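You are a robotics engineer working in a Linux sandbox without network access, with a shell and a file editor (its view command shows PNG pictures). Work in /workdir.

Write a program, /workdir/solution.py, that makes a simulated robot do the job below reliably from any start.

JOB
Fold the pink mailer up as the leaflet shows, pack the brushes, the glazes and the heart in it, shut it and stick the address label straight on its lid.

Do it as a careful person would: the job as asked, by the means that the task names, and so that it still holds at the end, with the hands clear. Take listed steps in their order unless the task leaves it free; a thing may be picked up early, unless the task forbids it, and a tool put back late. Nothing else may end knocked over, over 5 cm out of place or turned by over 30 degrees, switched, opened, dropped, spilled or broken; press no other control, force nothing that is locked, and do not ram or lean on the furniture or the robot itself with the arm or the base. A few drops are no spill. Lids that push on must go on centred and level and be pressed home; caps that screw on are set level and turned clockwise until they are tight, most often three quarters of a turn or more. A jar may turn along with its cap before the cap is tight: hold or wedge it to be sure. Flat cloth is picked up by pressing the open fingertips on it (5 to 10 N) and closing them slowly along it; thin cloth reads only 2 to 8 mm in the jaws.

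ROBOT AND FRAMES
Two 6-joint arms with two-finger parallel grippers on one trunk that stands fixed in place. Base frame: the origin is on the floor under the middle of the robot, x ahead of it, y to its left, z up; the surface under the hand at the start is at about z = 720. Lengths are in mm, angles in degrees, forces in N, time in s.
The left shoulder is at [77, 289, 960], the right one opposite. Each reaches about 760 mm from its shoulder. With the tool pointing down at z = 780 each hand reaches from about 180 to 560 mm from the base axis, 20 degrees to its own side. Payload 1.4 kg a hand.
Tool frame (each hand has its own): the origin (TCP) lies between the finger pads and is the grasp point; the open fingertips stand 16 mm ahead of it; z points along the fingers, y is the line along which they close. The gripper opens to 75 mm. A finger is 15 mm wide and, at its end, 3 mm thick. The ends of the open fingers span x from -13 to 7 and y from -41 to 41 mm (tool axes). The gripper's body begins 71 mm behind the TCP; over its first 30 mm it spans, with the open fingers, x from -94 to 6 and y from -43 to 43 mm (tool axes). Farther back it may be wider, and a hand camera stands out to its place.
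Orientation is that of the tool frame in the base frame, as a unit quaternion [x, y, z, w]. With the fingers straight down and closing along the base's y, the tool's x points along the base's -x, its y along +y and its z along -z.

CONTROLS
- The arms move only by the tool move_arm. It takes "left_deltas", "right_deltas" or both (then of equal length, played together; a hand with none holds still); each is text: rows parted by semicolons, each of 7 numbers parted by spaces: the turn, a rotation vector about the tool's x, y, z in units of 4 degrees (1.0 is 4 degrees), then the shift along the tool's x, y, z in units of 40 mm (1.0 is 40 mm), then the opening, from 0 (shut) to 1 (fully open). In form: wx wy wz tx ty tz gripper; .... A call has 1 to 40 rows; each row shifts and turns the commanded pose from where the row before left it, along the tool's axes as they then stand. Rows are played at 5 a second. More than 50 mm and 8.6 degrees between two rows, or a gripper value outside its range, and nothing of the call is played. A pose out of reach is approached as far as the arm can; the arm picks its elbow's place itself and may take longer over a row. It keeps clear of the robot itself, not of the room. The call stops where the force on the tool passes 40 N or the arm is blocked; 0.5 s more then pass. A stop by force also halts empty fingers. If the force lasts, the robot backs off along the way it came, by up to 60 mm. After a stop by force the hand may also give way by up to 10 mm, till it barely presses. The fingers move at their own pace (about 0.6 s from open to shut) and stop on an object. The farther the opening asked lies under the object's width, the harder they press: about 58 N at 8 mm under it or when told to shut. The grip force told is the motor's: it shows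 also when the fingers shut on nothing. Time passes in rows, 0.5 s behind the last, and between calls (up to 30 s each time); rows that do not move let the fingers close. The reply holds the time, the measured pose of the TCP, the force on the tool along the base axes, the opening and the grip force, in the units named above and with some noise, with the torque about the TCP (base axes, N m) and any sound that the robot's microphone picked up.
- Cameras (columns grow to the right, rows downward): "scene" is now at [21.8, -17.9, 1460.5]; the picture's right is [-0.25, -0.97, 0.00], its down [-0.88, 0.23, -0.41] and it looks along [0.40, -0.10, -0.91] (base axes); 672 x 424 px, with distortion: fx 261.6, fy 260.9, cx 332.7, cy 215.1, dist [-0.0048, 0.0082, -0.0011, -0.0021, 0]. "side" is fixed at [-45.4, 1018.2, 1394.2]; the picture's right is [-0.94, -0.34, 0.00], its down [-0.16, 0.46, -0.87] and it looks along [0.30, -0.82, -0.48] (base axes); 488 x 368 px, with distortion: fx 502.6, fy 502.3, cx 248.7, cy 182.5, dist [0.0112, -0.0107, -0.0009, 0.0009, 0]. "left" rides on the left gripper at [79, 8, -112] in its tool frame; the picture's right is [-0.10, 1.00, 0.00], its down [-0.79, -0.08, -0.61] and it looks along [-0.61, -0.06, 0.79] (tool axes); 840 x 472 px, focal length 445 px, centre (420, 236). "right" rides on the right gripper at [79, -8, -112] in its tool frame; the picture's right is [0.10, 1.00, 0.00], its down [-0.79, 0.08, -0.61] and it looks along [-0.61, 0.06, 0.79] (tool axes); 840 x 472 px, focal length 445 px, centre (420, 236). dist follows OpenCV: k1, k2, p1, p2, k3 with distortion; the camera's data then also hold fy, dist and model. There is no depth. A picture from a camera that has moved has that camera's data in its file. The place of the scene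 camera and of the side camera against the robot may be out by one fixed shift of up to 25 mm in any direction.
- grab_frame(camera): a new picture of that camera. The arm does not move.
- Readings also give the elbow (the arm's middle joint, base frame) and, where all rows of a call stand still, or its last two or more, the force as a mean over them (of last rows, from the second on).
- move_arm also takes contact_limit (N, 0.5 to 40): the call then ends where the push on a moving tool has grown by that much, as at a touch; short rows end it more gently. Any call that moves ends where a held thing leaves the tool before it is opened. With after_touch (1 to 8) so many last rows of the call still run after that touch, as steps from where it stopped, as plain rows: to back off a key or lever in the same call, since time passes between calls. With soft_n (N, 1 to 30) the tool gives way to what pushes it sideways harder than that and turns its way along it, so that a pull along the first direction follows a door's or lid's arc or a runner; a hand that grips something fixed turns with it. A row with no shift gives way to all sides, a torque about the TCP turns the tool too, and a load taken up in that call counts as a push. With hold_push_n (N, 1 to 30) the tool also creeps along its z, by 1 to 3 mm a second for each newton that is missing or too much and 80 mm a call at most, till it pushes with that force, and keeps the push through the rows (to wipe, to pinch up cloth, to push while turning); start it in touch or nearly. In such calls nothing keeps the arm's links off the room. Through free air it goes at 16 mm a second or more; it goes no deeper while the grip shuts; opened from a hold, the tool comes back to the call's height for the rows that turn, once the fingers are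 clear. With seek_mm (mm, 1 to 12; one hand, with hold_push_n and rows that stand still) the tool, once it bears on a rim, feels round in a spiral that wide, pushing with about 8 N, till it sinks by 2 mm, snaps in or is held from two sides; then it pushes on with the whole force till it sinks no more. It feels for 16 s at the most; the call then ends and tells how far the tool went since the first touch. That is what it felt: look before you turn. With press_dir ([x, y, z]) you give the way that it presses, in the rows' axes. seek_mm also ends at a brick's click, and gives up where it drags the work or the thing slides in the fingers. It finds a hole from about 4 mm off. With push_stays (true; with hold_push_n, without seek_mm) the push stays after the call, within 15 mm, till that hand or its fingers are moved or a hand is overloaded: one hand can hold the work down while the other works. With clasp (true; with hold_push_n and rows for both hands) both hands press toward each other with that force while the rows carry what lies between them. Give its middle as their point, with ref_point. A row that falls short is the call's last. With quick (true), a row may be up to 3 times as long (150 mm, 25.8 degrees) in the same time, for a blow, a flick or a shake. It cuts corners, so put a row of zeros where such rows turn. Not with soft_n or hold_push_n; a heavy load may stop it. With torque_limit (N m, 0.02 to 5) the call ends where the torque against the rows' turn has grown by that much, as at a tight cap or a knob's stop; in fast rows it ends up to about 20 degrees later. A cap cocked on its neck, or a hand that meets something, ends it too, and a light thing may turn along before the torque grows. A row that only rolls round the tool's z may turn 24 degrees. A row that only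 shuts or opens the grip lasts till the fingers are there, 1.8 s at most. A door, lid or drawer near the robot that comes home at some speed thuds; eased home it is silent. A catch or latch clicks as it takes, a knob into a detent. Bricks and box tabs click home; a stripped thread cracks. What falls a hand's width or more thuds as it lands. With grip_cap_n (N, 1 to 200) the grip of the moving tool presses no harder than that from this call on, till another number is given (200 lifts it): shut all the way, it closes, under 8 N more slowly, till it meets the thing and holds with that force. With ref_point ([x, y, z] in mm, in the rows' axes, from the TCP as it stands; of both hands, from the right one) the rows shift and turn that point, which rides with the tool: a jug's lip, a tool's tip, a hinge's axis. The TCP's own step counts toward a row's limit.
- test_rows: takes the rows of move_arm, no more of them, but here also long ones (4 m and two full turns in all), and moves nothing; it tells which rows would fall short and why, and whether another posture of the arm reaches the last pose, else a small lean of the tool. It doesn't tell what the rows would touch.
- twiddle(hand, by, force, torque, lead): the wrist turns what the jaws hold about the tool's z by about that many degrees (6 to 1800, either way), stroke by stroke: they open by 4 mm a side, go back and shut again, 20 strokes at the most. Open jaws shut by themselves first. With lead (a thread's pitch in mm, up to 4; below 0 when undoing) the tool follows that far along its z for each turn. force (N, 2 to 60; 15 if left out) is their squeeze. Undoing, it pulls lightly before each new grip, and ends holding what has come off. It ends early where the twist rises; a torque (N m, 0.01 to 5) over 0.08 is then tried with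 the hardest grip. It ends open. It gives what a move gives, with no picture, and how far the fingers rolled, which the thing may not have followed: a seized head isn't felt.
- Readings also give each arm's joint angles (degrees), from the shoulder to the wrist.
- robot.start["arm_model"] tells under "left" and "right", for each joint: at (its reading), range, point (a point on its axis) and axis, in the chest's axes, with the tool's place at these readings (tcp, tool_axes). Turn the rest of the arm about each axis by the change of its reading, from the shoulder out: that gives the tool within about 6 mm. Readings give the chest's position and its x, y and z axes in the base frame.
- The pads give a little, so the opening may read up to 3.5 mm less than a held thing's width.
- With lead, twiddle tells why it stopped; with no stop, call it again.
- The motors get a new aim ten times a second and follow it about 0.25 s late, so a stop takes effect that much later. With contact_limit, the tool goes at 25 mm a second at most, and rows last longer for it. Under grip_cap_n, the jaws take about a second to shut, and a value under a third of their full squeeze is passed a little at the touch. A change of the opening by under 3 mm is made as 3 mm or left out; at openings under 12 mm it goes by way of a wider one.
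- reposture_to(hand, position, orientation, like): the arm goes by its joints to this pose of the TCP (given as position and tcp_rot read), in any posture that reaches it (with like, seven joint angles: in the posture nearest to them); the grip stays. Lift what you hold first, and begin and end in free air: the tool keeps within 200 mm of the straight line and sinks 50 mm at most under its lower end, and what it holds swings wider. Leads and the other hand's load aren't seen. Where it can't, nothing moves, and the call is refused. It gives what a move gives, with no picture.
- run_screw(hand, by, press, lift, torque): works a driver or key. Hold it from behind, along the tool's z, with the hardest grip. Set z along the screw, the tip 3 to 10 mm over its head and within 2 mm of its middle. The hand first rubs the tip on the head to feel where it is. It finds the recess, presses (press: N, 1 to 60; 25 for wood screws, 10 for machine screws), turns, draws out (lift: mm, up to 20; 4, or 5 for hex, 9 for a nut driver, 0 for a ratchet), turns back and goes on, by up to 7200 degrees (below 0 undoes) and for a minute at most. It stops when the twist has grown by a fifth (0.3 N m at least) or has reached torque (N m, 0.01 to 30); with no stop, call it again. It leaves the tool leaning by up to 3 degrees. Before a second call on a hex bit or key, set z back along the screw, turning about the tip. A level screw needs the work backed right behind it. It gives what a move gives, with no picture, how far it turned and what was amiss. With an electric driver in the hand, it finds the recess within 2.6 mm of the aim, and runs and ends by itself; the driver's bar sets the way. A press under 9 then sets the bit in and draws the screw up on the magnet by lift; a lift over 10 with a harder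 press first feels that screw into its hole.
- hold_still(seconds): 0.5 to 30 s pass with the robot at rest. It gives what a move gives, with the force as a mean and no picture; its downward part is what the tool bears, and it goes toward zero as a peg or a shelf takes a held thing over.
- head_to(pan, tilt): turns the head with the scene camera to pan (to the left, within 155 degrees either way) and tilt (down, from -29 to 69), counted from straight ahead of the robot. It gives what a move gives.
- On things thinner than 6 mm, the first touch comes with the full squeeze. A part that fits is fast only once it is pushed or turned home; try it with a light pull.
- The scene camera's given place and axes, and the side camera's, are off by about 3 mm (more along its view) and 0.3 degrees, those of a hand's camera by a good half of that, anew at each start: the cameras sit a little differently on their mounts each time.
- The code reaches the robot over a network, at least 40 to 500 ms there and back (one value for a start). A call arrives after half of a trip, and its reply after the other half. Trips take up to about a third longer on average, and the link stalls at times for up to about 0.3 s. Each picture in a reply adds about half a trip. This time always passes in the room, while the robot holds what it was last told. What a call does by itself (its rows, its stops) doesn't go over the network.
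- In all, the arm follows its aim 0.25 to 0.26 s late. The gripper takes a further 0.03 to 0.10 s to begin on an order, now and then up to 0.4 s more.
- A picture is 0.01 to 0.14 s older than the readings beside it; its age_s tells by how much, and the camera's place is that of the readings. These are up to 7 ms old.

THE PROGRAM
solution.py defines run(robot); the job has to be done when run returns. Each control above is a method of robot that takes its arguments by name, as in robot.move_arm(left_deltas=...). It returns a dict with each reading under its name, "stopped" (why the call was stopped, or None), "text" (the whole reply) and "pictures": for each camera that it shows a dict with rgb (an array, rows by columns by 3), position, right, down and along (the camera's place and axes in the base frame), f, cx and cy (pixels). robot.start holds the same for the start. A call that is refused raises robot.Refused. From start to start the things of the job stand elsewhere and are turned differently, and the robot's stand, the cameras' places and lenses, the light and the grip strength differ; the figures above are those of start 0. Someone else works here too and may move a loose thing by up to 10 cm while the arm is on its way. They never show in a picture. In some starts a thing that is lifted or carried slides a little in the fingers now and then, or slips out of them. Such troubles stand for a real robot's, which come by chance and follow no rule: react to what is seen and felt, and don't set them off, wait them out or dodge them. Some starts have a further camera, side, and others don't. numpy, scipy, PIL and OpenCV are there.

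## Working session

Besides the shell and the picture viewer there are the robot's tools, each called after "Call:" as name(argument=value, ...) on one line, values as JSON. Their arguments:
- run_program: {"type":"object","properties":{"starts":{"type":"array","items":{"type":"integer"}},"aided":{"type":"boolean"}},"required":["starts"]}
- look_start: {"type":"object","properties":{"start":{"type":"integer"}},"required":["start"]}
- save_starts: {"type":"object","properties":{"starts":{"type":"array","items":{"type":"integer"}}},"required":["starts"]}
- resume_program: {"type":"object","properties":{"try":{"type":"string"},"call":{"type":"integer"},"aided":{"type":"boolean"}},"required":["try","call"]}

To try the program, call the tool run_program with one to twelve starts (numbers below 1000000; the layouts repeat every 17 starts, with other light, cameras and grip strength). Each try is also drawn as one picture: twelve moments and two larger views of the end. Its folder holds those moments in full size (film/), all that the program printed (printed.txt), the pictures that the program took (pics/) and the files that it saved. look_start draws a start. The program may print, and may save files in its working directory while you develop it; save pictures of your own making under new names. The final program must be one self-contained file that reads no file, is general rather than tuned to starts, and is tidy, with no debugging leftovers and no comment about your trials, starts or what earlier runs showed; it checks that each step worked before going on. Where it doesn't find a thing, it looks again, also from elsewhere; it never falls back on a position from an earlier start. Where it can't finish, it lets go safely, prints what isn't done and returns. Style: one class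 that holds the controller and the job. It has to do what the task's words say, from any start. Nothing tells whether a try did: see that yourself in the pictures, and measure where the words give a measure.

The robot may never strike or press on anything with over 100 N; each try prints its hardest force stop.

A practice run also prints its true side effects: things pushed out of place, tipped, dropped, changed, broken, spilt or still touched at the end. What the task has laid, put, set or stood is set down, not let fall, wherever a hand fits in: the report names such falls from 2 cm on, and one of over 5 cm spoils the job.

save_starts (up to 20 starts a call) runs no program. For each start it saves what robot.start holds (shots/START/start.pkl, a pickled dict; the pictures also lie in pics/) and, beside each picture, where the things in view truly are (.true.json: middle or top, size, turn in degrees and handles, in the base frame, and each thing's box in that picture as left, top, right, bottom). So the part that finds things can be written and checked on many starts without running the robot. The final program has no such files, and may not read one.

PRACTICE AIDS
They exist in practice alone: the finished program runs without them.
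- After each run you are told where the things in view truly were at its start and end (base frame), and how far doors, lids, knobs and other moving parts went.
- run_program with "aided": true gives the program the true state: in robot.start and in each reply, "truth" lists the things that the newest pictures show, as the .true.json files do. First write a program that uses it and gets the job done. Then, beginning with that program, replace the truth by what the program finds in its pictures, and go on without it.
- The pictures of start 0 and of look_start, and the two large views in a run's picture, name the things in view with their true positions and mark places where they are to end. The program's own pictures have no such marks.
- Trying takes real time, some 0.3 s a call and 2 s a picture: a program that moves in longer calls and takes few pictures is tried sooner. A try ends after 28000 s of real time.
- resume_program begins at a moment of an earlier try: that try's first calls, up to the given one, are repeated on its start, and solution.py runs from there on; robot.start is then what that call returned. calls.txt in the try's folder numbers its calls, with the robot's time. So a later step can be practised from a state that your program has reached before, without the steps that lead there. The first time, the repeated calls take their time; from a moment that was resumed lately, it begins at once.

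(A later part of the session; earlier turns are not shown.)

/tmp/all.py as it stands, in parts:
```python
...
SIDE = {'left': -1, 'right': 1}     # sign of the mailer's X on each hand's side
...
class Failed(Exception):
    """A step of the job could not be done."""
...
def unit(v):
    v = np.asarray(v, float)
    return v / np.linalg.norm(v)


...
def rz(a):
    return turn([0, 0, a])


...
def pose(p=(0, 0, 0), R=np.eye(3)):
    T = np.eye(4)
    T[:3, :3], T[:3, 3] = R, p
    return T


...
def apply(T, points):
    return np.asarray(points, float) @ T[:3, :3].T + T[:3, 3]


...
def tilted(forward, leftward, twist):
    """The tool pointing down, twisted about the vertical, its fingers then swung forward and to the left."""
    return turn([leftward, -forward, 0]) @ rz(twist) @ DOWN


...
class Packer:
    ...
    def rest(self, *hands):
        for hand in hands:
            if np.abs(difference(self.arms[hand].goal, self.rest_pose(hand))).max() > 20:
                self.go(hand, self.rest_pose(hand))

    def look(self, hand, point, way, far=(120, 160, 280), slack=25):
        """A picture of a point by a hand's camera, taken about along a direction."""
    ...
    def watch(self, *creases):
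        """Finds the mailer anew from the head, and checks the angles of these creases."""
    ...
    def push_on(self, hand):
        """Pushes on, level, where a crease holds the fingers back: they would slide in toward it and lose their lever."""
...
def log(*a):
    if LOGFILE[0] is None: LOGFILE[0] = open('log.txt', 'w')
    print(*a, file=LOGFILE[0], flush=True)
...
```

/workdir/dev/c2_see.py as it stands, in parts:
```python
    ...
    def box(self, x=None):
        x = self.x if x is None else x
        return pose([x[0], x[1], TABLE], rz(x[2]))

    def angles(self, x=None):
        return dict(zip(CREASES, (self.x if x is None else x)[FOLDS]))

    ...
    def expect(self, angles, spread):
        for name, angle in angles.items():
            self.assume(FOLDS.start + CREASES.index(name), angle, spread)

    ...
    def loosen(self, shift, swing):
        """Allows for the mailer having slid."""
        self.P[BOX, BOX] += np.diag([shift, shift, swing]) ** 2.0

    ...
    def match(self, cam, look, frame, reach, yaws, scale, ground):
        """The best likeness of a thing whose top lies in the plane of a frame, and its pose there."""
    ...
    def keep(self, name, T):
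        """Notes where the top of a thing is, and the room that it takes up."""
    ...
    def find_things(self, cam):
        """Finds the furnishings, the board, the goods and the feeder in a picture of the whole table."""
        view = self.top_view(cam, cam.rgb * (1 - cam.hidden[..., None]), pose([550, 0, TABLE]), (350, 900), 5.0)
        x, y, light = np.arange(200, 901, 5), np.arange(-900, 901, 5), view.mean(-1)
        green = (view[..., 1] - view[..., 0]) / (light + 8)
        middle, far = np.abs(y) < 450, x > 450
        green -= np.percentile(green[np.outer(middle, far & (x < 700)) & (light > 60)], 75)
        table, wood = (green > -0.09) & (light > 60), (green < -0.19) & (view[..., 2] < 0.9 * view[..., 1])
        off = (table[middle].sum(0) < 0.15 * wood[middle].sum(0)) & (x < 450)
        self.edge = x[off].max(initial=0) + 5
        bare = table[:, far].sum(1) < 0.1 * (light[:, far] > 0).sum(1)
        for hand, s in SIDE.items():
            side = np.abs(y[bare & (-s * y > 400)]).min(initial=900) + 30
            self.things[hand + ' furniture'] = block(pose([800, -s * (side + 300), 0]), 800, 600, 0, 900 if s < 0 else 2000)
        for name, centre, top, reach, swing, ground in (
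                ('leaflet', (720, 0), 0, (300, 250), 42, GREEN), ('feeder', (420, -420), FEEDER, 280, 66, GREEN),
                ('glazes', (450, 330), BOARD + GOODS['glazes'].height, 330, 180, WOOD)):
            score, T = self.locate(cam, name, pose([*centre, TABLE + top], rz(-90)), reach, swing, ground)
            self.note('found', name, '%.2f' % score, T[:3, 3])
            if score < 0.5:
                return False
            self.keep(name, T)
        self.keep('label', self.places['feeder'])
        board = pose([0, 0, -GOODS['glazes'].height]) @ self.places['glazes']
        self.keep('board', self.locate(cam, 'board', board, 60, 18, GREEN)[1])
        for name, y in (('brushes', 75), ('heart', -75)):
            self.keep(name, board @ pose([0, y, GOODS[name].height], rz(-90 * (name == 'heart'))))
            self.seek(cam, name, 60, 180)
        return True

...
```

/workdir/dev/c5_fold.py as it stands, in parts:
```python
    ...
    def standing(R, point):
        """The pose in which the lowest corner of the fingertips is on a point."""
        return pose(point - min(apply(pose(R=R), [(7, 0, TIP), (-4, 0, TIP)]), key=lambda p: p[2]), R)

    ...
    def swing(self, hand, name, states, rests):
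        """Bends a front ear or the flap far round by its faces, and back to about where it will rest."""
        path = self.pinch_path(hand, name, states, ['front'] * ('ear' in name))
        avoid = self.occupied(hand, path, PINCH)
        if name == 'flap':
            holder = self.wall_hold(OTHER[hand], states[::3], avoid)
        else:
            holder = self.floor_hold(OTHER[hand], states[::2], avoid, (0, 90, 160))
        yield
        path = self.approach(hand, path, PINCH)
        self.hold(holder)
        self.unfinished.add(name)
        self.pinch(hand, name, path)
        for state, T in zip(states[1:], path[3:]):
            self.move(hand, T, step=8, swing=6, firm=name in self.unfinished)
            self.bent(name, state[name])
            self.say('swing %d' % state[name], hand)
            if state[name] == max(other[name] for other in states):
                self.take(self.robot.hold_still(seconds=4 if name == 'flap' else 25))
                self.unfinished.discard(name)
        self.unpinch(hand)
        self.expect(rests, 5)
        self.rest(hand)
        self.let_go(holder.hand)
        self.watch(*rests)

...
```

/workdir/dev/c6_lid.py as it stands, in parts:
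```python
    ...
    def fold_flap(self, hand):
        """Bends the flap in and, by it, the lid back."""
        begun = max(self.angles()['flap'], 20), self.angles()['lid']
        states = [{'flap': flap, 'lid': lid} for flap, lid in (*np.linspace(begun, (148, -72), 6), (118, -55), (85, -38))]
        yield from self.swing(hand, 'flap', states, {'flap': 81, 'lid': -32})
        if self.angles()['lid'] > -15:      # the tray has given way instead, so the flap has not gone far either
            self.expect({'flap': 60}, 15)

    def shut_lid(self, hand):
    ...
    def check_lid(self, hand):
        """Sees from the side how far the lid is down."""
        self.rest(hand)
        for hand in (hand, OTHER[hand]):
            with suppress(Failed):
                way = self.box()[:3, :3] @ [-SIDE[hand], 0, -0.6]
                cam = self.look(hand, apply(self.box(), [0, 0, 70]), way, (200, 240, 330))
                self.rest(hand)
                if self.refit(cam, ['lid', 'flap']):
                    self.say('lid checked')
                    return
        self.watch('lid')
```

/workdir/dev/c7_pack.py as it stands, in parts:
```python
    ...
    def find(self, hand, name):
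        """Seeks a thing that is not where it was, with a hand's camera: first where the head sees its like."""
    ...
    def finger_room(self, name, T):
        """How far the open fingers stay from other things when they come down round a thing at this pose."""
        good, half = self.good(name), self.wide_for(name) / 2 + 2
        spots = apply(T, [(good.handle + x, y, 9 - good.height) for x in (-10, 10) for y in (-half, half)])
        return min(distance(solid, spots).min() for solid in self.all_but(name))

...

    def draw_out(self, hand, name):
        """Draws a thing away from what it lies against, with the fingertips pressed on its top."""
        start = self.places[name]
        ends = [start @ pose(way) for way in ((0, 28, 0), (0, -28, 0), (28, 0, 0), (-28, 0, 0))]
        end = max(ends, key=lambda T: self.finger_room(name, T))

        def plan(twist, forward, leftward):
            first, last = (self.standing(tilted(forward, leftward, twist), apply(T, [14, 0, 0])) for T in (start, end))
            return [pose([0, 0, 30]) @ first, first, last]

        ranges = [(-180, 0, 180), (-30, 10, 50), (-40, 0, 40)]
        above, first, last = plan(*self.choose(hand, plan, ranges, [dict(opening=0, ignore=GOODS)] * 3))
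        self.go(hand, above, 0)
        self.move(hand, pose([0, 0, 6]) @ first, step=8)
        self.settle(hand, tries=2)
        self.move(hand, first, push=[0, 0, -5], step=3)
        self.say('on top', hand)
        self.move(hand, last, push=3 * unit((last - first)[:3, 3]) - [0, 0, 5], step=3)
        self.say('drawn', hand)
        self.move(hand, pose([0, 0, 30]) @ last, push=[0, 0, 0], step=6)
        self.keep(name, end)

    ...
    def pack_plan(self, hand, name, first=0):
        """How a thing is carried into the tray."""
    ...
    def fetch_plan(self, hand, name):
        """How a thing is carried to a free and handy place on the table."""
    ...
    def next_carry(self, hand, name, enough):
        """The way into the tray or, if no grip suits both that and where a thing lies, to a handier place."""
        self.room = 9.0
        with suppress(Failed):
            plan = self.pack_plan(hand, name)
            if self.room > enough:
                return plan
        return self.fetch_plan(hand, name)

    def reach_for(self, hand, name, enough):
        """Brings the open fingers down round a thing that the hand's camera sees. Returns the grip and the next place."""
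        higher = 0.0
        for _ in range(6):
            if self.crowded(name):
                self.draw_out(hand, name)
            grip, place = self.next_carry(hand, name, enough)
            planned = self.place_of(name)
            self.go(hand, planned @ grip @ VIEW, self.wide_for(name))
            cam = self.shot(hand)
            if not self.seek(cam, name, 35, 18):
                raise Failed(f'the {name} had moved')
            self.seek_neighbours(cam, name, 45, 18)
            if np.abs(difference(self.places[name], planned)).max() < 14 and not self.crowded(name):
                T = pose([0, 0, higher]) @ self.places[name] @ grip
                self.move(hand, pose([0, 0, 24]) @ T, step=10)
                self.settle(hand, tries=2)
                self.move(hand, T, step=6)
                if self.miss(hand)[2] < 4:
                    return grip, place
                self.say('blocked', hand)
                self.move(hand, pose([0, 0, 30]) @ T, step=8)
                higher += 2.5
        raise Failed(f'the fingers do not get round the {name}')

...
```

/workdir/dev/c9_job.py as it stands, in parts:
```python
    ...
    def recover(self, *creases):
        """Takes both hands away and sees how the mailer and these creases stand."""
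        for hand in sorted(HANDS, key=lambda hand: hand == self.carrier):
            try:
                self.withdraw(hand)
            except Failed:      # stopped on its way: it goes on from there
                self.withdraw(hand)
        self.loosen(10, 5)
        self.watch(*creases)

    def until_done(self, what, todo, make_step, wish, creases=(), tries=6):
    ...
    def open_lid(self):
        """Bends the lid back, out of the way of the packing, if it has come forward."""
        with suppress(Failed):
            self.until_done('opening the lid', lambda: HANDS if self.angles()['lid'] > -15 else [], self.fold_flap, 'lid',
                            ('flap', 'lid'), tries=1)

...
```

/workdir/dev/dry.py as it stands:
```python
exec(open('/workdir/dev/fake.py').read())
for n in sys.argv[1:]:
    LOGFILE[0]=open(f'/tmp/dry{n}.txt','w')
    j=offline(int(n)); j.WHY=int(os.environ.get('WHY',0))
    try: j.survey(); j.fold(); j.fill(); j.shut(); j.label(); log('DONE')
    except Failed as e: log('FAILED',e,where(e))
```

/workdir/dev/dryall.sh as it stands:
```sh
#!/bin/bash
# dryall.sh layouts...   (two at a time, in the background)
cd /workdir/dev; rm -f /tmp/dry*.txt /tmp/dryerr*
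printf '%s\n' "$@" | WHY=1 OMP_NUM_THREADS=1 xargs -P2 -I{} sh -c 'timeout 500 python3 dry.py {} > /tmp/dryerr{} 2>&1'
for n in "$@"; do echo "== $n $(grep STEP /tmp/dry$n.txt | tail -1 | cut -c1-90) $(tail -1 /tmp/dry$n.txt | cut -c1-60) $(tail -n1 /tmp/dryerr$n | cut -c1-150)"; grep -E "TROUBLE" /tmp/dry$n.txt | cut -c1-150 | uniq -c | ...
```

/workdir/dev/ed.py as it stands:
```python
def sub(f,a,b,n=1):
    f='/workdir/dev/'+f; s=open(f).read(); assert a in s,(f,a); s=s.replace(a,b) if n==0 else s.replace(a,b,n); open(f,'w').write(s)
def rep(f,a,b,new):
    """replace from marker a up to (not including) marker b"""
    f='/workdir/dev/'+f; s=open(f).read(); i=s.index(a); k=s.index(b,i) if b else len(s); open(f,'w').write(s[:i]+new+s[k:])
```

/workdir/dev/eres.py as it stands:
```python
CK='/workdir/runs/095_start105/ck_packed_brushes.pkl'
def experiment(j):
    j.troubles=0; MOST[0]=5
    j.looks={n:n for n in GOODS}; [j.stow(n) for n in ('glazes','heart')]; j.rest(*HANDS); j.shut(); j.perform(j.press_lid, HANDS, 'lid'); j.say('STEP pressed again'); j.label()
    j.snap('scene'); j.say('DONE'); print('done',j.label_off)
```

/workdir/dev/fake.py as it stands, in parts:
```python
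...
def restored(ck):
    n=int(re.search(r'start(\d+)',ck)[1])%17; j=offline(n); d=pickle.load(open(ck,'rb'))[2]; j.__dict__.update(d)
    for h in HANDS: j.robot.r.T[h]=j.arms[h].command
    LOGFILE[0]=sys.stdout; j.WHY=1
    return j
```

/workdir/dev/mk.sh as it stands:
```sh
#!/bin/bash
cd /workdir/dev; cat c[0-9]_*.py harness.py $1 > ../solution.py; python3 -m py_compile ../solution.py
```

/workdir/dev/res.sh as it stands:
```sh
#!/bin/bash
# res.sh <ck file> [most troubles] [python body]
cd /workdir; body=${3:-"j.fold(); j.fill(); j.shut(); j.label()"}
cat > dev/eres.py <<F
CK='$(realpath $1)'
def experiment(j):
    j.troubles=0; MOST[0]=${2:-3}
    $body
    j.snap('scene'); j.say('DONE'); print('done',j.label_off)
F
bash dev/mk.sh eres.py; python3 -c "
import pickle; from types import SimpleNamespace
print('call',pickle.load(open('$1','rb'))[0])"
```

```bash
cd /workdir; for n in 156 157; do awk '/MARK packed_glazes/{f=1} f' runs/100_start$n/log.txt | grep -v "gauge\|MARK\|track" | cut -c1-200 | head -32; echo; done; grep -E "ERR|seek|found" runs/100_start157/log.txt | head -20 | cut -c1-160
```

```text
  rehearsed lid left [423.1  13.3 -91.6] 1.94 False
  seek left heart 0.92 [0.5 1.3 0. ]
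#639 t1776 gripped l miss[-1.4  1.1 -2.9] F[ 0 -1  0] o0 | 
  TROUBLE heart the fingers missed the heart stow:2686 perform:1368 pack:2365 pick:2322
#645 t1786 watched | box[439, 17, 721] y-92 t0 F89 B89 L-34 T82 lfe89 lbe89 rfe89 rbe89 lo89 lt91 li87 ro89 rt90 ri88 lw93 rw93 | off [-13.8  -3.5   0.7] lfe-4 lbe-5 rfe-4 rbe-4 bru [-1.5 44.  11. ] y
#645 t1786 STEP heart | box[439, 17, 721] y-92 t0 F89 B89 L-34 T82 lfe89 lbe89 rfe89 rbe89 lo89 lt91 li87 ro89 rt90 ri88 lw93 rw93 | off [-13.8  -3.5   0.7] lfe-4 lbe-5 rfe-4 rbe-4 bru [-1.5 44.  11. 
#646 t1786 watched | box[439, 17, 721] y-92 t0 F89 B89 L-34 T82 lfe89 lbe89 rfe89 rbe89 lo89 lt91 li87 ro89 rt90 ri88 lw93 rw93 | off [-14.   -3.4   0.8] lfe-4 lbe-5 rfe-4 rbe-5 bru [-1.5 44.  11. ] y
  seek scene heart 0.95 [-15.  -64.4  -1.5]
  seek left heart 0.93 [-1.6  2.7  0.5]
  rehearsed lid left [423.7  13.6 -91.4] 1.92 False
  TROUBLE heart there is no room for the left hand reach_for:2295 next_carry:2287 fetch_plan:2278 carry_plan:2250 choose:1124
#654 t1804 watched | box[439, 17, 721] y-92 t0 F89 B89 L-34 T82 lfe89 lbe89 rfe89 rbe89 lo89 lt91 li87 ro89 rt90 ri88 lw93 rw93 | off [-14.2  -3.5   0.8] lfe-5 lbe-5 rfe-4 rbe-5 bru [-1.5 44.  11. ] y
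#654 t1804 STEP heart | box[439, 17, 721] y-92 t0 F89 B89 L-34 T82 lfe89 lbe89 rfe89 rbe89 lo89 lt91 li87 ro89 rt90 ri88 lw93 rw93 | off [-14.2  -3.5   0.8] lfe-5 lbe-5 rfe-4 rbe-5 bru [-1.5 44.  11. 
#655 t1804 watched | box[439, 17, 721] y-92 t0 F89 B89 L-34 T82 lfe89 lbe89 rfe89 rbe89 lo89 lt91 li87 ro89 rt90 ri88 lw93 rw93 | off [-13.8  -3.5   0.7] lfe-5 lbe-5 rfe-4 rbe-5 bru [-1.5 44.  11. ] y
  seek scene heart 0.95 [ 2.7 -3.1 -1. ]
  seek left heart 0.93 [-2.8  2.5  1.5]
  rehearsed lid left [424.1  14.  -91.3] 1.90 False
  TROUBLE heart there is no room for the left hand reach_for:2295 next_carry:2287 fetch_plan:2278 carry_plan:2250 choose:1124
#663 t1823 watched | box[439, 17, 721] y-92 t0 F89 B89 L-34 T82 lfe89 lbe89 rfe89 rbe89 lo89 lt91 li87 ro89 rt90 ri88 lw93 rw93 | off [-14.2  -3.6   0.8] lfe-5 lbe-5 rfe-4 rbe-6 bru [-1.5 44.  11. ] y
#663 t1823 STEP heart | box[439, 17, 721] y-92 t0 F89 B89 L-34 T82 lfe89 lbe89 rfe89 rbe89 lo89 lt91 li87 ro89 rt90 ri88 lw93 rw93 | off [-14.2  -3.6   0.8] lfe-5 lbe-5 rfe-4 rbe-6 bru [-1.5 44.  11. 
#664 t1823 watched | box[439, 17, 721] y-92 t0 F89 B89 L-34 T82 lfe89 lbe89 rfe89 rbe89 lo89 lt91 li87 ro89 rt90 ri88 lw93 rw93 | off [-14.4  -3.6   0.9] lfe-5 lbe-5 rfe-4 rbe-6 bru [-1.5 44.  11. ] y
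  seek scene heart 0.95 [ 2.8 -1.  -0.5]
  seek left heart 0.93 [-2.5  1.2  0. ]
  rehearsed lid left [423.9  13.4 -91.4] 1.94 False
  TROUBLE heart there is no room for the left hand reach_for:2295 next_carry:2287 fetch_plan:2278 carry_plan:2250 choose:1124
#672 t1841 watched | box[439, 17, 721] y-92 t0 F89 B89 L-34 T82 lfe89 lbe89 rfe89 rbe89 lo89 lt91 li87 ro89 rt90 ri88 lw93 rw93 | off [-14.2  -3.5   0.8] lfe-5 lbe-5 rfe-5 rbe-6 bru [-1.5 44.  11. ] y
#672 t1841 STEP heart | box[439, 17, 721] y-92 t0 F89 B89 L-34 T82 lfe89 lbe89 rfe89 rbe89 lo89 lt91 li87 ro89 rt90 ri88 lw93 rw93 | off [-14.2  -3.5   0.8] lfe-5 lbe-5 rfe-5 rbe-6 bru [-1.5 44.  11. 
#673 t1841 watched | box[439, 17, 721] y-92 t0 F89 B89 L-34 T82 lfe89 lbe89 rfe89 rbe89 lo89 lt91 li87 ro89 rt90 ri88 lw93 rw93 | off [-14.2  -3.5   0.6] lfe-5 lbe-6 rfe-5 rbe-6 bru [-1.5 44.  11. ] y
  seek scene heart 0.95 [ 3.  -1.2 -2.5]
  seek left heart 0.93 [-2.6  1.1  3. ]
  rehearsed lid left [424.3  13.3 -91.6] 1.94 False
  TROUBLE heart there is no room for the left hand reach_for:2295 next_carry:2287 fetch_plan:2278 carry_plan:2250 choose:1124

  rehearsed lid left [425.7  38.9 -91. ] 1.81 False
  seek left heart -0.14 [ -1.2 -12.5  -9.5]
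  TROUBLE heart the heart had moved stow:2686 perform:1368 pack:2365 pick:2317 reach_for:2300
#611 t1530 watched | box[425, 41, 721] y-91 t0 F89 B89 L-33 T81 lfe89 lbe89 rfe89 rbe89 lo89 lt90 li89 ro89 rt90 ri88 lw91 rw92 | off [-3.   1.8 -0.1] lfe-4 lbe-5 rfe-4 rbe-5 bru [-4.7 42.9 11. ] y-18
#611 t1530 STEP heart | box[425, 41, 721] y-91 t0 F89 B89 L-33 T81 lfe89 lbe89 rfe89 rbe89 lo89 lt90 li89 ro89 rt90 ri88 lw91 rw92 | off [-3.   1.8 -0.1] lfe-4 lbe-5 rfe-4 rbe-5 bru [-4.7 42.9 11. ] y
#612 t1530 watched | box[425, 41, 721] y-91 t0 F89 B89 L-33 T81 lfe89 lbe89 rfe89 rbe89 lo89 lt90 li89 ro89 rt90 ri88 lw91 rw92 | off [-3.3  1.8  0. ] lfe-5 lbe-5 rfe-4 rbe-5 bru [-4.7 42.9 11. ] y-18
  seek scene heart -0.37 [  6.4 -19.6 123. ]
  seek left heart -0.12 [ -1.4 -12.4  -9.5]
  seek left heart 0.42 [ 220.9 -336.3  -53. ]
  seek left heart 0.42 [  43.5 -317.4  -49.5]
  seek left heart 0.19 [138.8 -94.7 -49. ]
  seek left heart -0.36 [-119.1  141.5 -164.5]
  TROUBLE heart the heart cannot be found stow:2679 find:2190
#628 t1571 watched | box[425, 41, 721] y-91 t0 F89 B89 L-33 T81 lfe89 lbe89 rfe89 rbe89 lo89 lt90 li89 ro89 rt90 ri88 lw91 rw92 | off [-3.2  2.  -0. ] lfe-5 lbe-5 rfe-4 rbe-5 bru [-4.7 42.9 11. ] y-18
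#628 t1571 STEP heart | box[425, 41, 721] y-91 t0 F89 B89 L-33 T81 lfe89 lbe89 rfe89 rbe89 lo89 lt90 li89 ro89 rt90 ri88 lw91 rw92 | off [-3.2  2.  -0. ] lfe-5 lbe-5 rfe-4 rbe-5 bru [-4.7 42.9 11. ] y
#629 t1571 watched | box[425, 41, 721] y-91 t0 F89 B89 L-33 T81 lfe89 lbe89 rfe89 rbe89 lo89 lt90 li89 ro89 rt90 ri88 lw91 rw92 | off [-3.5  1.9  0. ] lfe-5 lbe-5 rfe-5 rbe-5 bru [-4.7 42.9 11. ] y-18
  seek scene heart -0.37 [  6.4 -19.6 123. ]
  seek left heart -0.12 [ -1.4 -12.9  -9.5]
  seek left heart 0.39 [ 220.6 -337.1  -49.5]
  seek left heart 0.44 [  42.7 -317.4  -43.5]
  seek left heart 0.18 [140.3 -93.8 -49. ]
  seek left heart -0.38 [-119.4  138.2 -164.5]
  seek left heart -0.30 [ -2.4 -15.3  -1. ]
  TROUBLE heart the heart cannot be found stow:2679 find:2190
#647 t1616 watched | box[425, 41, 721] y-91 t0 F89 B89 L-33 T81 lfe89 lbe89 rfe89 rbe89 lo89 lt90 li89 ro89 rt90 ri88 lw91 rw92 | off [-3.   2.1 -0.2] lfe-5 lbe-5 rfe-5 rbe-6 bru [-4.7 42.9 11. ] y-18
#647 t1616 STEP heart | box[425, 41, 721] y-91 t0 F89 B89 L-33 T81 lfe89 lbe89 rfe89 rbe89 lo89 lt90 li89 ro89 rt90 ri88 lw91 rw92 | off [-3.   2.1 -0.2] lfe-5 lbe-5 rfe-5 rbe-6 bru [-4.7 42.9 11. ] y
#648 t1616 watched | box[425, 41, 721] y-91 t0 F89 B89 L-33 T81 lfe89 lbe89 rfe89 rbe89 lo89 lt90 li89 ro89 rt90 ri88 lw91 rw92 | off [-3.7  1.9  0.1] lfe-5 lbe-6 rfe-5 rbe-6 bru [-4.7 42.9 11. ] y-18
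  seek scene heart 0.50 [  45.1 -120.1  -52.5]
  seek left heart -0.12 [ -1.5 -12.6  -8.5]
  seek left heart 0.38 [ 220.5 -336.2  -49. ]
  seek left heart 0.40 [  43.2 -316.5  -49.5]
  seek left heart 0.21 [140.9 -94.1 -49. ]

  found leaflet 0.88 [634.3 -10.1 720. ]
  found feeder 0.84 [ 282.6 -312.5  795. ]
  found glazes 0.74 [264.6 430.6 748. ]
  seek scene brushes 0.89 [ 0.9 -6.3 -6. ]
  seek scene heart -0.36 [  7.8 -18.4 122.5]
ERR brushes [-3.  -1.7  0.   0.1]
ERR glazes [-3.6 -0.1  0.   1.1]
ERR heart [-2.2 15.2  0.  10.1]
ERR board [-1.4 -2.3  0.   0.1]
ERR label [ 3.1  0.  -1.   0.6]
  seek left brushes 0.90 [-1.4  5.5  1. ]
  seek left glazes 0.74 [-1.2  2.6  0. ]
  seek scene brushes 0.86 [  6.3   3.1 178. ]
  seek left brushes 0.91 [ -0.9   1.5 178.5]
  seek left glazes 0.78 [ 0.6 -1.7 -0.5]
  seek left brushes 0.91 [-0.7  1.5  1. ]
  seek left glazes 0.73 [-0.5  0.9  0. ]
  seek left brushes 0.90 [2.5 3.3 0. ]
  seek left brushes 0.86 [0.1 2.4 0.5]
  seek left glazes 0.83 [-0.5  0.9  0. ]
```

```bash
cd /workdir; sed -n '/def place_of/,$p' dev/c2_see.py; python3 - <<'E'
from PIL import Image
im=Image.open('runs/100_start157/film.png'); print(im.size)
E
```

```text
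    def place_of(self, name):
        """The pose of a thing's top, as it was last seen; what lies in the tray goes along with it."""
        return self.box() @ self.stowed[name] if name in self.stowed else self.places[name]

    def over_tray(self, point):
        return (np.abs(apply(inverse(self.box()), point)[:2]) < (98, 62)).all()

    def ground(self, point):
        """The height over the table, and the colour, of what lies under a point."""
        if self.over_tray(point):
            return CARD, SHADED_PINK
        return (BOARD, WOOD) if distance(self.things['board'], np.array([*point[:2], TABLE + 1])) < 0 else (0, GREEN)

    def looks_white(self, cam, T):
        """Whether a picture shows mostly white about the middle of a thing's top."""
        view = self.top_view(cam, cam.rgb, T, (10, 10), 1.0)
        return np.mean(view[..., 1] > np.maximum(0.82 * view[..., 0], 50)) > 0.55

    def seek(self, cam, name, reach, swing, centre=None):
        """Whether a picture shows one of the goods within a reach of a centre, or of where it was. Keeps its place."""
        last, found = self.place_of(name), []
        centre = last[:3, 3] if centre is None else centre
        looks, grounds = [self.looks[name]], [self.ground(centre)]
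        if reach > 100:
            looks, grounds = [name, *OVERTURNED[name]], [(CARD, SHADED_PINK), (BOARD, WOOD), (0, GREEN)]
        for look, (height, colour) in product(looks, grounds):
            frame = pose([*centre[:2], TABLE + height + self.good(name, look).height], last[:3, :3])
            score, T = self.locate(cam, look, frame, reach, swing, colour)
            score -= 0.15 * (self.ground(T[:3, 3])[0] != height) + (T[0, 3] < self.edge - 10) + 0.1 * (look != looks[0])
            found.append((score - 0.3 * (name == 'heart' and not self.looks_white(cam, T)), T, look))
        score, T, look = max(found, key=lambda entry: entry[0])
        self.note('seek', cam.name, look, '%.2f' % score, difference(T, last)[[0, 1, 5]])
        if score < (0.45 if reach < 50 else 0.55):
            return False
        self.looks[name] = look
        self.keep(name, T)
        return True
(1280, 1000)
```

Call:
save_starts(starts=[157,156,140,174,191])

```text
shots/157: start.pkl, pics/000_scene.true.json, pics/000_right.true.json, pics/000_left.true.json, pics/000_side.true.json
shots/156: start.pkl, pics/000_scene.true.json, pics/000_right.true.json, pics/000_left.true.json, pics/000_side.true.json
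shots/140: start.pkl, pics/000_scene.true.json, pics/000_right.true.json, pics/000_left.true.json, pics/000_side.true.json
shots/174: start.pkl, pics/000_scene.true.json, pics/000_right.true.json, pics/000_left.true.json, pics/000_side.true.json
shots/191: start.pkl, pics/000_scene.true.json, pics/000_right.true.json, pics/000_left.true.json, pics/000_side.true.json
```

```bash
cd /workdir; for r in runs/09[05]_* runs/100_* runs/087_* runs/083_*; do n=${r##*start}; echo "$((n%17)) $n $(grep -h '^edge' $r/log.txt | cut -c1-10) $(grep -h 'seek scene heart' $r/log.txt | head -1| cut -c13-26)"; done | sort -n | awk '{printf "%s | ", $0} END{print ""}'; grep -n "self.edge" dev/c*.py | cut -c1-170; grep -n "^PLATE\|^SHOULDERS" -A2 dev/c0_head.py; sed -n '/def survey/,/def rehearse/p' dev/c4_plan.py
```

```text
0 68 edge 5 lea  heart 0.96 [  | 0 68 edge 5 lea  heart 0.96 [  | 0 85   | 1 69 edge 340 l  heart 0.95 [  | 1 86   | 2 87   | 3 105 edge 5 lea  heart 0.93 [- | 3 122 edge 5 lea  heart 0.94 [- | 3 156 edge 5 lea  heart 0.92 [- | 3 173 edge 210 l  heart 0.92 [- | 3 190 edge 210 l  heart 0.93 [- | 3 71 edge 5 lea  heart 0.92 [- | 3 88   | 4 106 edge 5 lea  heart 0.57 [  | 4 140 edge 5 lea  heart 0.59 [  | 4 157 edge 210 l  heart -0.36 [ | 4 174 edge 5 lea  heart 0.60 [  | 4 191 edge 5 lea  heart 0.58 [  | 4 72 edge 5 lea  heart 0.63 [  | 4 72 edge 5 lea  heart 0.64 [  | 4 89   | 5 73 edge 340 l  heart 0.95 [  | 5 73 edge 340 l  heart 0.95 [1 | 5 90   | 6 108 edge 5 lea  heart 0.94 [  | 6 159 edge 5 lea  heart 0.95 [  | 6 176 edge 5 lea  heart 0.95 [  | 6 57 edge 5 lea  heart 0.95 [  | 6 74 edge 5 lea  heart 0.94 [  | 6 91   | 7 75 edge 230 l  heart 0.95 [1 | 7 92   | 8 127 edge 5 lea  heart 0.96 [  | 8 76 edge 5 lea  heart 0.97 [  | 8 93 edge 5 lea  heart 0.96 [  | 9 128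 edge 280 l  heart 0.95 [  | 9 77 edge 280 l  heart 0.95 [  | 9 94 edge 280 l  heart 0.94 [  | 10 61 edge 210 l  heart 0.97 [  | 10 78 edge 5 lea  heart 0.96 [  | 10 95 edge 5 lea  heart 0.97 [  | 11 45 edge 5 lea  heart 0.96 [  | 11 96 edge 5 lea  heart 0.96 [1 | 12 80 edge 240 l  heart 0.95 [  | 12 97 edge 240 l  heart 0.95 [- | 13 64 edge 5 lea  heart 0.93 [- | 13 81   | 13 98 edge 5 lea  heart 0.93 [- | 14 65 edge 235 l  heart 0.96 [- | 14 65 edge 235 l  heart 0.96 [- | 14 82   | 14 99 edge 235 l  heart 0.96 [- | 15 100 edge 235 l  heart 0.94 [  | 15 66 edge 235 l  heart 0.93 [  | 15 66 edge 235 l  heart 0.94 [  | 15 83   | 16 101 edge 285 l  heart 0.94 [  | 16 67 edge 285 l  heart 0.95 [  | 16 67 edge 285 l  heart 0.95 [- | 16 84   | 
dev/c1_arm.py:14:        self.edge = 0.0                     # x of the table's near edge
dev/c2_see.py:351:        self.edge = x[off].max(initial=0) + 5
dev/c2_see.py:400:            score -= 0.15 * (self.ground(T[:3, 3])[0] != height) + (T[0, 3] < self.edge - 10) + 0.1 * (look != looks[0])
dev/c4_plan.py:297:            return min(apply(T, [(-98, -59, 0), (98, -59, 0)])[:, 0].min() - self.edge + 8,
dev/c4_plan.py:313:                    cost += max(self.edge + 12 - apply(self.box(place), [SIDE[hand] * 55, -130, 0])[0], 0) ** 2 / 9
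dev/c5_fold.py:36:            return (apply(frame, [along, width + 8, 0])[0] - self.edge) / 8
dev/c7_pack.py:117:            return min(points[:, 0].min() - self.edge, *(distance(solid, points).min() - 15 for solid in solids)) / 25
153:PLATE = block(pose([-42, 0, 0]), 400, 960, 802, 903)        # the slab that the arms stand on
154:SHOULDERS = {hand: prism(pose([60, -300 * SIDE[hand], 0]), disc(62)[::2], 903, 1010) for hand in HANDS}
155-
156-
    def survey(self):
        """Finds the blank, measures the errors of both arms against it, and finds the other things."""
        self.play({hand: [self.rest_pose(hand)] for hand in HANDS}, step=40, swing=7)
        self.take(self.robot.head_to(pan=0, tilt=62))
        self.x[BOX] = 400, 0, -90
        self.search_mailer(self.shot('scene'), 180)
        self.loosen(25, 2)
        self.watch()
        for hand in HANDS:
            for swing, lean, roll, back in ((0, 15, 0, 170), (-25, 35, 50, 180), (25, 35, -50, 180), (0, 5, 0, 130)):
                centre = apply(self.box(), [0, 30, 0])
                heading = np.degrees(np.arctan2(*(centre - self.arms[hand].base)[1::-1]))

                def plan(lean, back):
                    return [pose(centre, rz(heading + swing) @ tilted(lean, 0, 0) @ rz(roll)) @ pose([0, 0, -back])]

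                with suppress(Failed):
                    values = self.choose(hand, plan, [(0, lean, 65), (120, back, 300)], [dict(opening=75)])
                    self.go(hand, plan(*values)[0], 75)
                    if self.track(self.shot(hand)):
                        continue
                self.withdraw(hand)
                self.watch()
            self.rest(hand)
        for pan in (0, 20, -20):
            self.take(self.robot.head_to(pan=pan, tilt=62))
            if self.find_things(self.watch()):
                return
        raise Failed('the goods, the label or the leaflet are not to be seen')

    # ------------------------------------------------------------ giving each step a place
    # A step is a generator: it plans, yields, and then acts. So it can be planned for any place of the mailer.

    def rehearse(self, step, place, least):grep: runs/090_start81/log.txt: No such file or directory
grep: runs/090_start81/log.txt: No such file or directory
grep: runs/090_start82/log.txt: No such file or directory
grep: runs/090_start82/log.txt: No such file or directory
grep: runs/090_start83/log.txt: No such file or directory
grep: runs/090_start83/log.txt: No such file or directory
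grep: runs/090_start84/log.txt: No such file or directory
grep: runs/090_start84/log.txt: No such file or directory
grep: runs/090_start85/log.txt: No such file or directory
grep: runs/090_start85/log.txt: No such file or directory
grep: runs/090_start86/log.txt: No such file or directory
grep: runs/090_start86/log.txt: No such file or directory
grep: runs/090_start87/log.txt: No such file or directory
grep: runs/090_start87/log.txt: No such file or directory
grep: runs/090_start88/log.txt: No such file or directory
grep: runs/090_start88/log.txt: No such file or directory
grep: runs/090_start89/log.txt: No such file or directory
grep: runs/090_start89/log.txt: No such file or directory
grep: runs/090_start90/log.txt: No such file or directory
grep: runs/090_start90/log.txt: No such file or directory
grep: runs/090_start91/log.txt: No such file or directory
grep: runs/090_start91/log.txt: No such file or directory
grep: runs/090_start92/log.txt: No such file or directory
grep: runs/090_start92/log.txt: No such file or directory
```

View /workdir/shots/157/pics/000_scene.png

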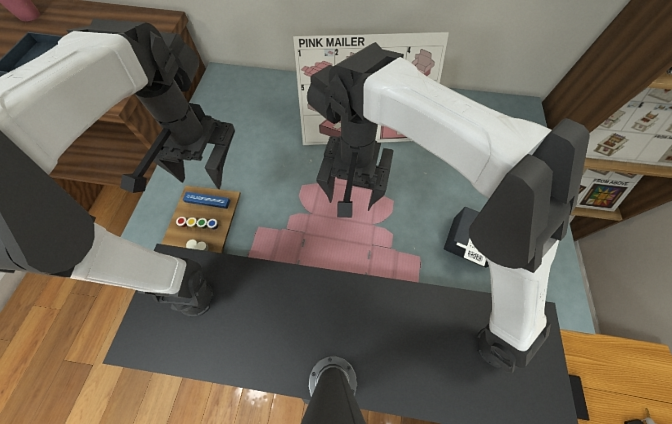

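```bash
cd /workdir; sed -i 's/off = (table\[middle\].sum(0) < 0.15 \* wood\[middle\].sum(0)) & (x < 450)/off = (table[middle].sum(0) < 0.15 * wood[middle].sum(0)) \& (x > 215) \& (x < 450)   # nearer, the robot hides it/' dev/c2_see.py; grep -n "off = (table" dev/c2_see.py; cat > dev/theart.py <<'E'
import sys
exec(open('/workdir/dev/fake.py').read())
j=restored('/workdir/runs/100_start156/ck_packed_glazes.pkl'); T=j.places['heart'].copy(); print(T[:3,3], j.arms['left'].base, j.arms['left'].limits.tolist())
for xy in ((227,328),(191,407)):
    T=T.copy(); T[:2,3]=xy; j.keep('heart',T); print('--',xy)
    try: j.next_carry('left','heart',0.5); print('ok',j.room)
    except Failed as e: print(e)
E
OMP_NUM_THREADS=1 python3 dev/theart.py; sed -n '150,$p' dev/c7_pack.py; grep -n "^GOODS" -B3 -A8 dev/c0_head.py; grep -n "^VIEW\|^OVERVIEW\|^HEART" dev/c0_head.py
```

```text
350:        off = (table[middle].sum(0) < 0.15 * wood[middle].sum(0)) & (x > 215) & (x < 450)   # nearer, the robot hides it
[225.4 384.  747. ] [ 60.  299.9 960.1] [[-148.0, 173.0], [-88.0, 118.0], [2.0, 175.0], [-88.0, 88.0], [2.0, 178.0], [-118.0, 118.0]]
-- (227, 328)
    why carry_plan left [ 8.2 10.  -0.1 -0.3] room 0.30 1: c0.3 table?; 2: c0.3 table?; 4: c0.4 right wing
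ok 0.30403418218817
-- (191, 407)
    why carry_plan left [-11.1  10.   -0.   -0.1] room -3.44 0: c-2.2 table?; 1: c-3.4 table?; 2: c-3.4 table?; 3: lim-11 [ 38  79  13 102  90  38]; 4: c-0.9 lid
    why carry_plan left [-11.3  10.   -0.2 424.5 226.   -2.5] room -3.43 0: c-2.2 table?; 1: c-3.4 table?; 2: c-3.4 table?
there is no room for the left hand
                self.say('blocked', hand)
                self.move(hand, pose([0, 0, 30]) @ T, step=8)
                higher += 2.5
        raise Failed(f'the fingers do not get round the {name}')

    def pick(self, hand, name, enough):
        """Picks a thing up. Returns the grip on it and its next place."""
        arm, good = self.arms[hand], self.good(name)
        grip, place = self.reach_for(hand, name, enough)
        self.settle(hand, tries=1)
        self.move(hand, opening=0, grip_cap_n=12)
        self.say('gripped', hand)
        if not -6 < arm.opening - good.width < 5:
            raise Failed(f'the fingers missed the {name}')
        self.things.pop(name, None)
        along = np.linspace(-1, 1, 7) * (good.length - good.width) / 2
        arm.cargo = np.c_[apply(inverse(grip), [(x, 0, -good.height / 2) for x in along]), np.full(7, good.width / 2)]
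        arm.source = pose([0, 0, 30]) @ arm.goal
        self.move(hand, arm.source, step=8)
        return grip, place

    def put(self, hand, name, T, slide=np.zeros(3)):
        """Sets down what a hand has carried to above a pose. With a slide, it comes down short of it and ends beyond it."""
        arm, good = self.arms[hand], self.good(name)
        self.say('carried', hand)
        if self.fallen or arm.opening < good.width - 8:
            self.fallen = True
            raise Failed(f'the {name} slipped out of the fingers')
        short = pose(-0.7 * slide) @ T
        self.move(hand, pose([0, 0, 30]) @ T, pose([0, 0, 24]) @ short, step=10)
        self.settle(hand, tries=2)
        self.move(hand, pose([0, 0, 4]) @ short, step=5)
        if self.miss(hand)[2] > 9:
            raise Failed(f'something is in the way of the {name}')
        T = pose(slide) @ T
        self.move(hand, pose([0, 0, 4]) @ T, T, step=3)
        self.move(hand, push=[0, 0, -2])
        self.say('set', hand)
        arm.cargo = NO_CARGO
        self.move(hand, opening=good.width + 7, push=[0, 0, 0], grip_cap_n=200)
        self.move(hand, pose([0, 0, 24]) @ T, step=6)

    def inspect(self, hand, name):
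        """Raises a hand out of the tray and sees where a thing has come to lie."""
        self.move(hand, pose([0, 0, 65]) @ self.arms[hand].goal, step=12)
        cam = self.look_down(hand, self.place_of(name)[:3, 3], OVERVIEW)
        if not (self.refit(cam, ()) and self.seek(cam, name, 30, 18)):
            self.find(hand, name)
        self.say('packed')

    def pack(self, hand, name):
        """Carries a thing on its way into the tray. There the heart pushes what lies behind it to the back."""
        good = self.good(name)
        self.pack_plan(hand, name, first=3 * (name not in self.stowed))
        enough = min(0.45, self.room - 0.15)
        yield
        grip, place = self.pick(hand, name, enough)
        if not self.over_tray(place[:3, 3]):
            self.go(hand, pose([0, 0, 50]) @ place @ grip)
            self.put(hand, name, place @ grip)
            return self.keep(name, place)
        T = self.approach(hand, [pose([0, 0, z]) @ place @ grip for z in (85, 0)], None)[1]
        slide = self.box()[:3, 1] * (good.end - good.row) * (name == 'heart')
        self.put(hand, name, T, slide)
        self.keep(name, pose(slide / 2) @ T @ inverse(grip))
        self.inspect(hand, name)

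    def nudge_back(self, hand, name):
        """Pushes a thing in the tray back into its row: with shut fingers, which open for the last of the way."""
        good, lies = self.good(name), self.stowed[name]
        X, Y = lies[:2, 3]
        first = Y - (good.width / 2 + 8 * abs(lies[1, 0])) / abs(lies[0, 0]) - 12
        last = good.end - good.width / 2 - 4
        spread = 2 * max(last - max(first, 10), 0)

        def plan(lean, roll, flip):
            R = self.box()[:3, :3] @ rx(roll) @ rz(180 * (flip > 0)) @ ry(-lean) @ DOWN
            near, far = (self.standing(R, apply(self.box(), [X, y, CARD + 4 + gap / 2 * abs(np.sin(np.radians(roll)))]))
                         for y, gap in ((first, 0), (last - spread / 2, spread)))
            return [pose([0, 0, 85]) @ near, near, far]

        stages = [dict(opening=0), *(dict(opening=gap, touch='all', ignore=['floor']) for gap in (0, spread))]
        path = plan(*self.choose(hand, plan, [(-45, 15, 45), (-10, 0, 14 if spread else 30), (-1, 0, 1)], stages))
        yield
        path = self.approach(hand, path, 0)
        self.move(hand, pose([0, 0, 20]) @ path[1], step=10)
        self.settle(hand, tries=2)
        self.move(hand, path[1], step=6)
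        if self.miss(hand)[2] < 8:
            self.move(hand, path[2], opening=spread, ramp=True, step=4)
            self.settle(hand, tries=1)
            self.say('nudged', hand)
            self.move(hand, pose(self.box()[:3, :3] @ [0, -6, 2]) @ path[2], step=6)
            self.stowed[name] = pose([X, good.end, lies[2, 3]], rz(180 * (lies[0, 0] < 0)))
        self.leeway += 2
        self.inspect(hand, name)
275-
276-# The goods: their measures (the jaws close across the width), where along their length they are gripped, and in the
277-# tray their turn, the row in which they are set down, the row to which they are then nudged and the line to stay behind.
278:GOODS = {
279-    'brushes': SimpleNamespace(length=130, width=28, height=16, handle=0, roll=14, yaw=0, row=10, end=43.5, line=26),
280-    'glazes': SimpleNamespace(length=112, width=26, height=18, handle=0, roll=14, yaw=0, row=1, end=16.5, line=1),
281-    'heart': SimpleNamespace(length=49, width=54, height=17, handle=-10, roll=10, yaw=90, row=-26, end=-18, line=-53),
282-}
283-# The other ways in which they may lie after a fall: the name of each look, with the width and height that go with it.
284-OVERTURNED = {'brushes': {'toppled brushes': (16, 28)}, 'heart': {},
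285-              'glazes': {'upturned glazes': (26, 18), 'toppled glazes': (18, 26), 'back-toppled glazes': (18, 26)}}
286-OVERVIEW = (270, 310, 380)          # from how far a hand's camera sees the whole tray
286:OVERVIEW = (270, 310, 380)          # from how far a hand's camera sees the whole tray
289:VIEW = pose([30, 0, -70])           # from a grip back to where the hand's camera sees the whole thing between the fingers
```

```bash
cd /workdir/dev; cat > /tmp/p5.py <<'E'
from ed import *
sub('c2_see.py','''        off = (table[middle].sum(0) < 0.15 * wood[middle].sum(0)) & (x > 215) & (x < 450)   # nearer, the robot hides it
        self.edge = x[off].max(initial=0) + 5
''','''        off = (table[middle].sum(0) < 0.15 * wood[middle].sum(0)) & (x < 450)
        self.edge = x[off & (x > 215)].max(initial=0) + 5       # a nearer edge is hidden by the robot's slab
''')
sub('c6_lid.py','''        yield from self.swing(hand, 'flap', states, {'flap': 81, 'lid': -32})
        if self.angles()['lid'] > -15:      # the tray has given way instead, so the flap has not gone far either
            self.expect({'flap': 60}, 15)
''','''        return self.swing(hand, 'flap', states, {'flap': 81, 'lid': -32})
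''')
sub('c6_lid.py','''        """Sees from the side how far the lid is down."""
        self.rest(hand)
''','''        """Sees from the side how lid and flap stand."""
        self.rest(hand)
        point = apply(self.box(), [0, 0, 70] if self.angles()['lid'] > 45 else [0, 60, 120])
''')
sub('c6_lid.py','self.look(hand, apply(self.box(), [0, 0, 70]), way,','self.look(hand, point, way,')
s=open('c6_lid.py').read().rstrip('\n')+'''

    def review(self, *creases):
        """Sees how the mailer and these creases stand. The head sees the lid poorly, so a surprise there is checked."""
        believed = self.angles()['lid']
        self.watch(*creases)
        if 'lid' in creases and abs(self.angles()['lid'] - believed) > 8:
            self.expect({name: self.angles()[name] for name in ('lid', 'flap')}, 12)
            self.check_lid('right')
'''
open('c6_lid.py','w').write(s)
sub('c5_fold.py','self.watch(*rests)','self.review(*rests)')
sub('c9_job.py','''        self.loosen(10, 5)
        self.watch(*creases)
''','''        self.loosen(10, 5)
        self.review(*creases)
''')
sub('c9_job.py',"> -15 else [], self.fold_flap, 'lid',\n                            ('flap', 'lid'), tries=1)","> -18 else [], self.fold_flap, 'lid',\n                            ('flap', 'lid'), tries=2)")
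sub('c7_pack.py','''    def draw_out(self, hand, name):
        """Draws a thing away from what it lies against, with the fingertips pressed on its top."""
        start = self.places[name]
        ends = [start @ pose(way) for way in ((0, 28, 0), (0, -28, 0), (28, 0, 0), (-28, 0, 0))]
        end = max(ends, key=lambda T: self.finger_room(name, T))

        def plan(twist, forward, leftward):
            first, last = (self.standing(tilted(forward, leftward, twist), apply(T, [14, 0, 0])) for T in (start, end))
''','''    def draw_out(self, hand, name, ways):
        """Draws a thing along the freest of some ways, with the fingertips pressed on its top."""
        start, spot = self.places[name], [14 * (name == 'glazes'), 0, 0]
        end = max((pose(way) @ start for way in ways), key=lambda T: min(self.finger_room(name, T), 25))

        def plan(twist, forward, leftward):
            first, last = (self.standing(tilted(forward, leftward, twist), apply(T, spot)) for T in (start, end))
''')
sub('c7_pack.py','''        """The way into the tray or, if no grip suits both that and where a thing lies, to a handier place."""
        self.room = 9.0
        with suppress(Failed):
            plan = self.pack_plan(hand, name)
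            if self.room > enough:
                return plan
        return self.fetch_plan(hand, name)
''','''        """The way into the tray or, if no grip suits both that and where a thing lies, to a handier place.

        A thing that cannot be gripped at all where it lies is drawn toward the middle of the hand's reach first.
        """
        for _ in range(3):
            self.room = 9.0
            with suppress(Failed):
                plan = self.pack_plan(hand, name)
                if self.room > enough:
                    return plan
            with suppress(Failed):
                return self.fetch_plan(hand, name)
            if name in self.stowed:
                break
            self.find(hand, name)
            way = 45 * unit(np.r_[(420, -300 * SIDE[hand]) - self.places[name][:2, 3], 0])
            self.draw_out(hand, name, [rz(angle) @ way for angle in (0, 45, -45)])
        raise Failed(f'there is no room to grip the {name}')
''')
sub('c7_pack.py','''                self.draw_out(hand, name)
''','''                self.draw_out(hand, name, [far * self.places[name][:3, axis] for axis in (1, 0) for far in (28, -28)])
''')
E
PYTHONPATH=. python3 /tmp/p5.py; cd ..; python3 - <<'E'
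import re,glob
for r in sorted(glob.glob('runs/100_*')):
    out=[];cur=''
    for l in open(r+'/log.txt'):
        m=re.match(r'#\d+ t\d+ (wing \d+|pushed on|held) (\w) miss\[([^\]]*)\].*?\|(.*)',l)
        if m:
            a=re.search(r' [lr]w(-?\d+)',m[4]); a=a[1] if a else '-'
            if m[1]=='wing 0': cur=m[2]+':'
            elif m[1]=='held': out.append(cur)
            else: cur+=('+' if m[1]=='pushed on' else ' ')+a
    print(r[5:],' | '.join(out))
E
```

```text
100_start122 l: 6+21 -+53+50 -+93+99 - 124 141 161 | r: 10+49 -+69 - 88 115 135 157
100_start127 l: 6+38 -+62 - 85 112 131 154 | r: 7+36 -+63 - 86 114 132 156
100_start128 l: 6+44+- - 57+91 - 113 135 156 | r: 7+25 - 53+88 - 110 133 156
100_start140 r: 7+33 -+59 - 87 115 132 154 | l: 6+45+- -+62 -+89 - 114 134 153
100_start156 l: 5+38 -+66+60 -+95+96 - 119 137 156 | r: 6+38 -+65+62 -+97+- - 116 133 157
100_start157 l: 8+30 -+60 -+87 - 114 132 156 | r: 9+45 -+62 - 84 111 132 154
100_start159 l: 7+35 -+61 - 85 114 133 153 | r: 8+40 -+64 - 86 111 130 154
100_start173 l: 8+26 -+48+49 -+77 - 115 126 154 | r: 5+47+48 -+65 - 93 116 137 157
100_start174 l: 7+35 -+60 -+87 - 115 133 154 | r: 7+33 -+59 -+88 - 116 132 155
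100_start176 l: 8+48 -+64 -+90 - 112 136 155 | r: 8+44 -+67 - 86 111 131 154
100_start190 l: 4+36 -+62+59 -+88+96 - 116 140 156 | r: 5+29+36 -+58+56 -+92+- - 120 135 159
100_start191 l: 8+41 -+61 - 84 115 132 153 | r: 7+39 -+66 - 85 112 131 154
```

```bash
cd /workdir; bash dev/dryall.sh 4 3 6 1
```

```text
== 4 STEP pressing the label on t1072 cpu 200 [411.6 -42.9 -91.5] DONE 
== 3 STEP pressing the label on t1078 cpu 168 [389.2 -64.1 -86.7] DONE 
== 6 STEP pressing the label on t1037 cpu 141 [412.1 -37.1 -89.1] DONE 
== 1 STEP pressing the label on t1026 cpu 165 [ 407.8 -122.9  -87.1] DONE 
```

```bash
cd /workdir
bash dev/res.sh runs/100_start176/ck_bending_the_wing_by_80_degrees.pkl 6 "j.perform(lambda h: j.swing(h,'flap',[{'flap':f,'lid':l} for f,l in ((20,0),(50,-8),(80,-16),(105,-25),(80,-12),(55,0))],{'flap':81,'lid':-32}),HANDS,'lid'); j.say('STEP partial'); j.fold_lid(); j.fill(); j.shut(); j.label()"
```

```text
call 613
```

```bash
cd /workdir; grep MARK runs/100_start176/log.txt | cut -c1-70 | tail -16; bash dev/res.sh runs/100_start176/ck_tray.pkl 6 "j.bend('wing',80,j.fold_wing,'lid'); j.perform(lambda h: j.swing(h,'flap',[{'flap':f,'lid':l} for f,l in ((20,0),(50,-8),(80,-16),(105,-25),(80,-12),(55,0))],{'flap':81,'lid':-32}),HANDS,'lid'); j.say('STEP partial'); j.fold_lid(); j.fill(); j.shut(); j.label()"
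```

```text
MARK opening_the_lid call 541 time 1321 cpu 160
MARK packed_brushes call 541 time 1321 cpu 160
MARK opening_the_lid call 541 time 1321 cpu 160
MARK opening_the_lid call 564 time 1365 cpu 164
MARK opening_the_lid call 575 time 1380 cpu 165
MARK packed_glazes call 575 time 1380 cpu 165
MARK opening_the_lid call 575 time 1380 cpu 165
MARK opening_the_lid call 593 time 1409 cpu 169
MARK opening_the_lid call 612 time 1447 cpu 172
MARK packed_heart call 612 time 1447 cpu 172
MARK bending_the_wing_by_80_degrees call 613 time 1452 cpu 172
MARK bending_the_flap_by_68_degrees call 613 time 1452 cpu 172
MARK bending_the_lid_by_75_degrees call 666 time 1546 cpu 180
MARK bending_the_lid_by_85_degrees call 666 time 1546 cpu 180
MARK laying_the_label call 711 time 1635 cpu 192
MARK pressing_the_label_on call 736 time 1682 cpu 195
call 414
```

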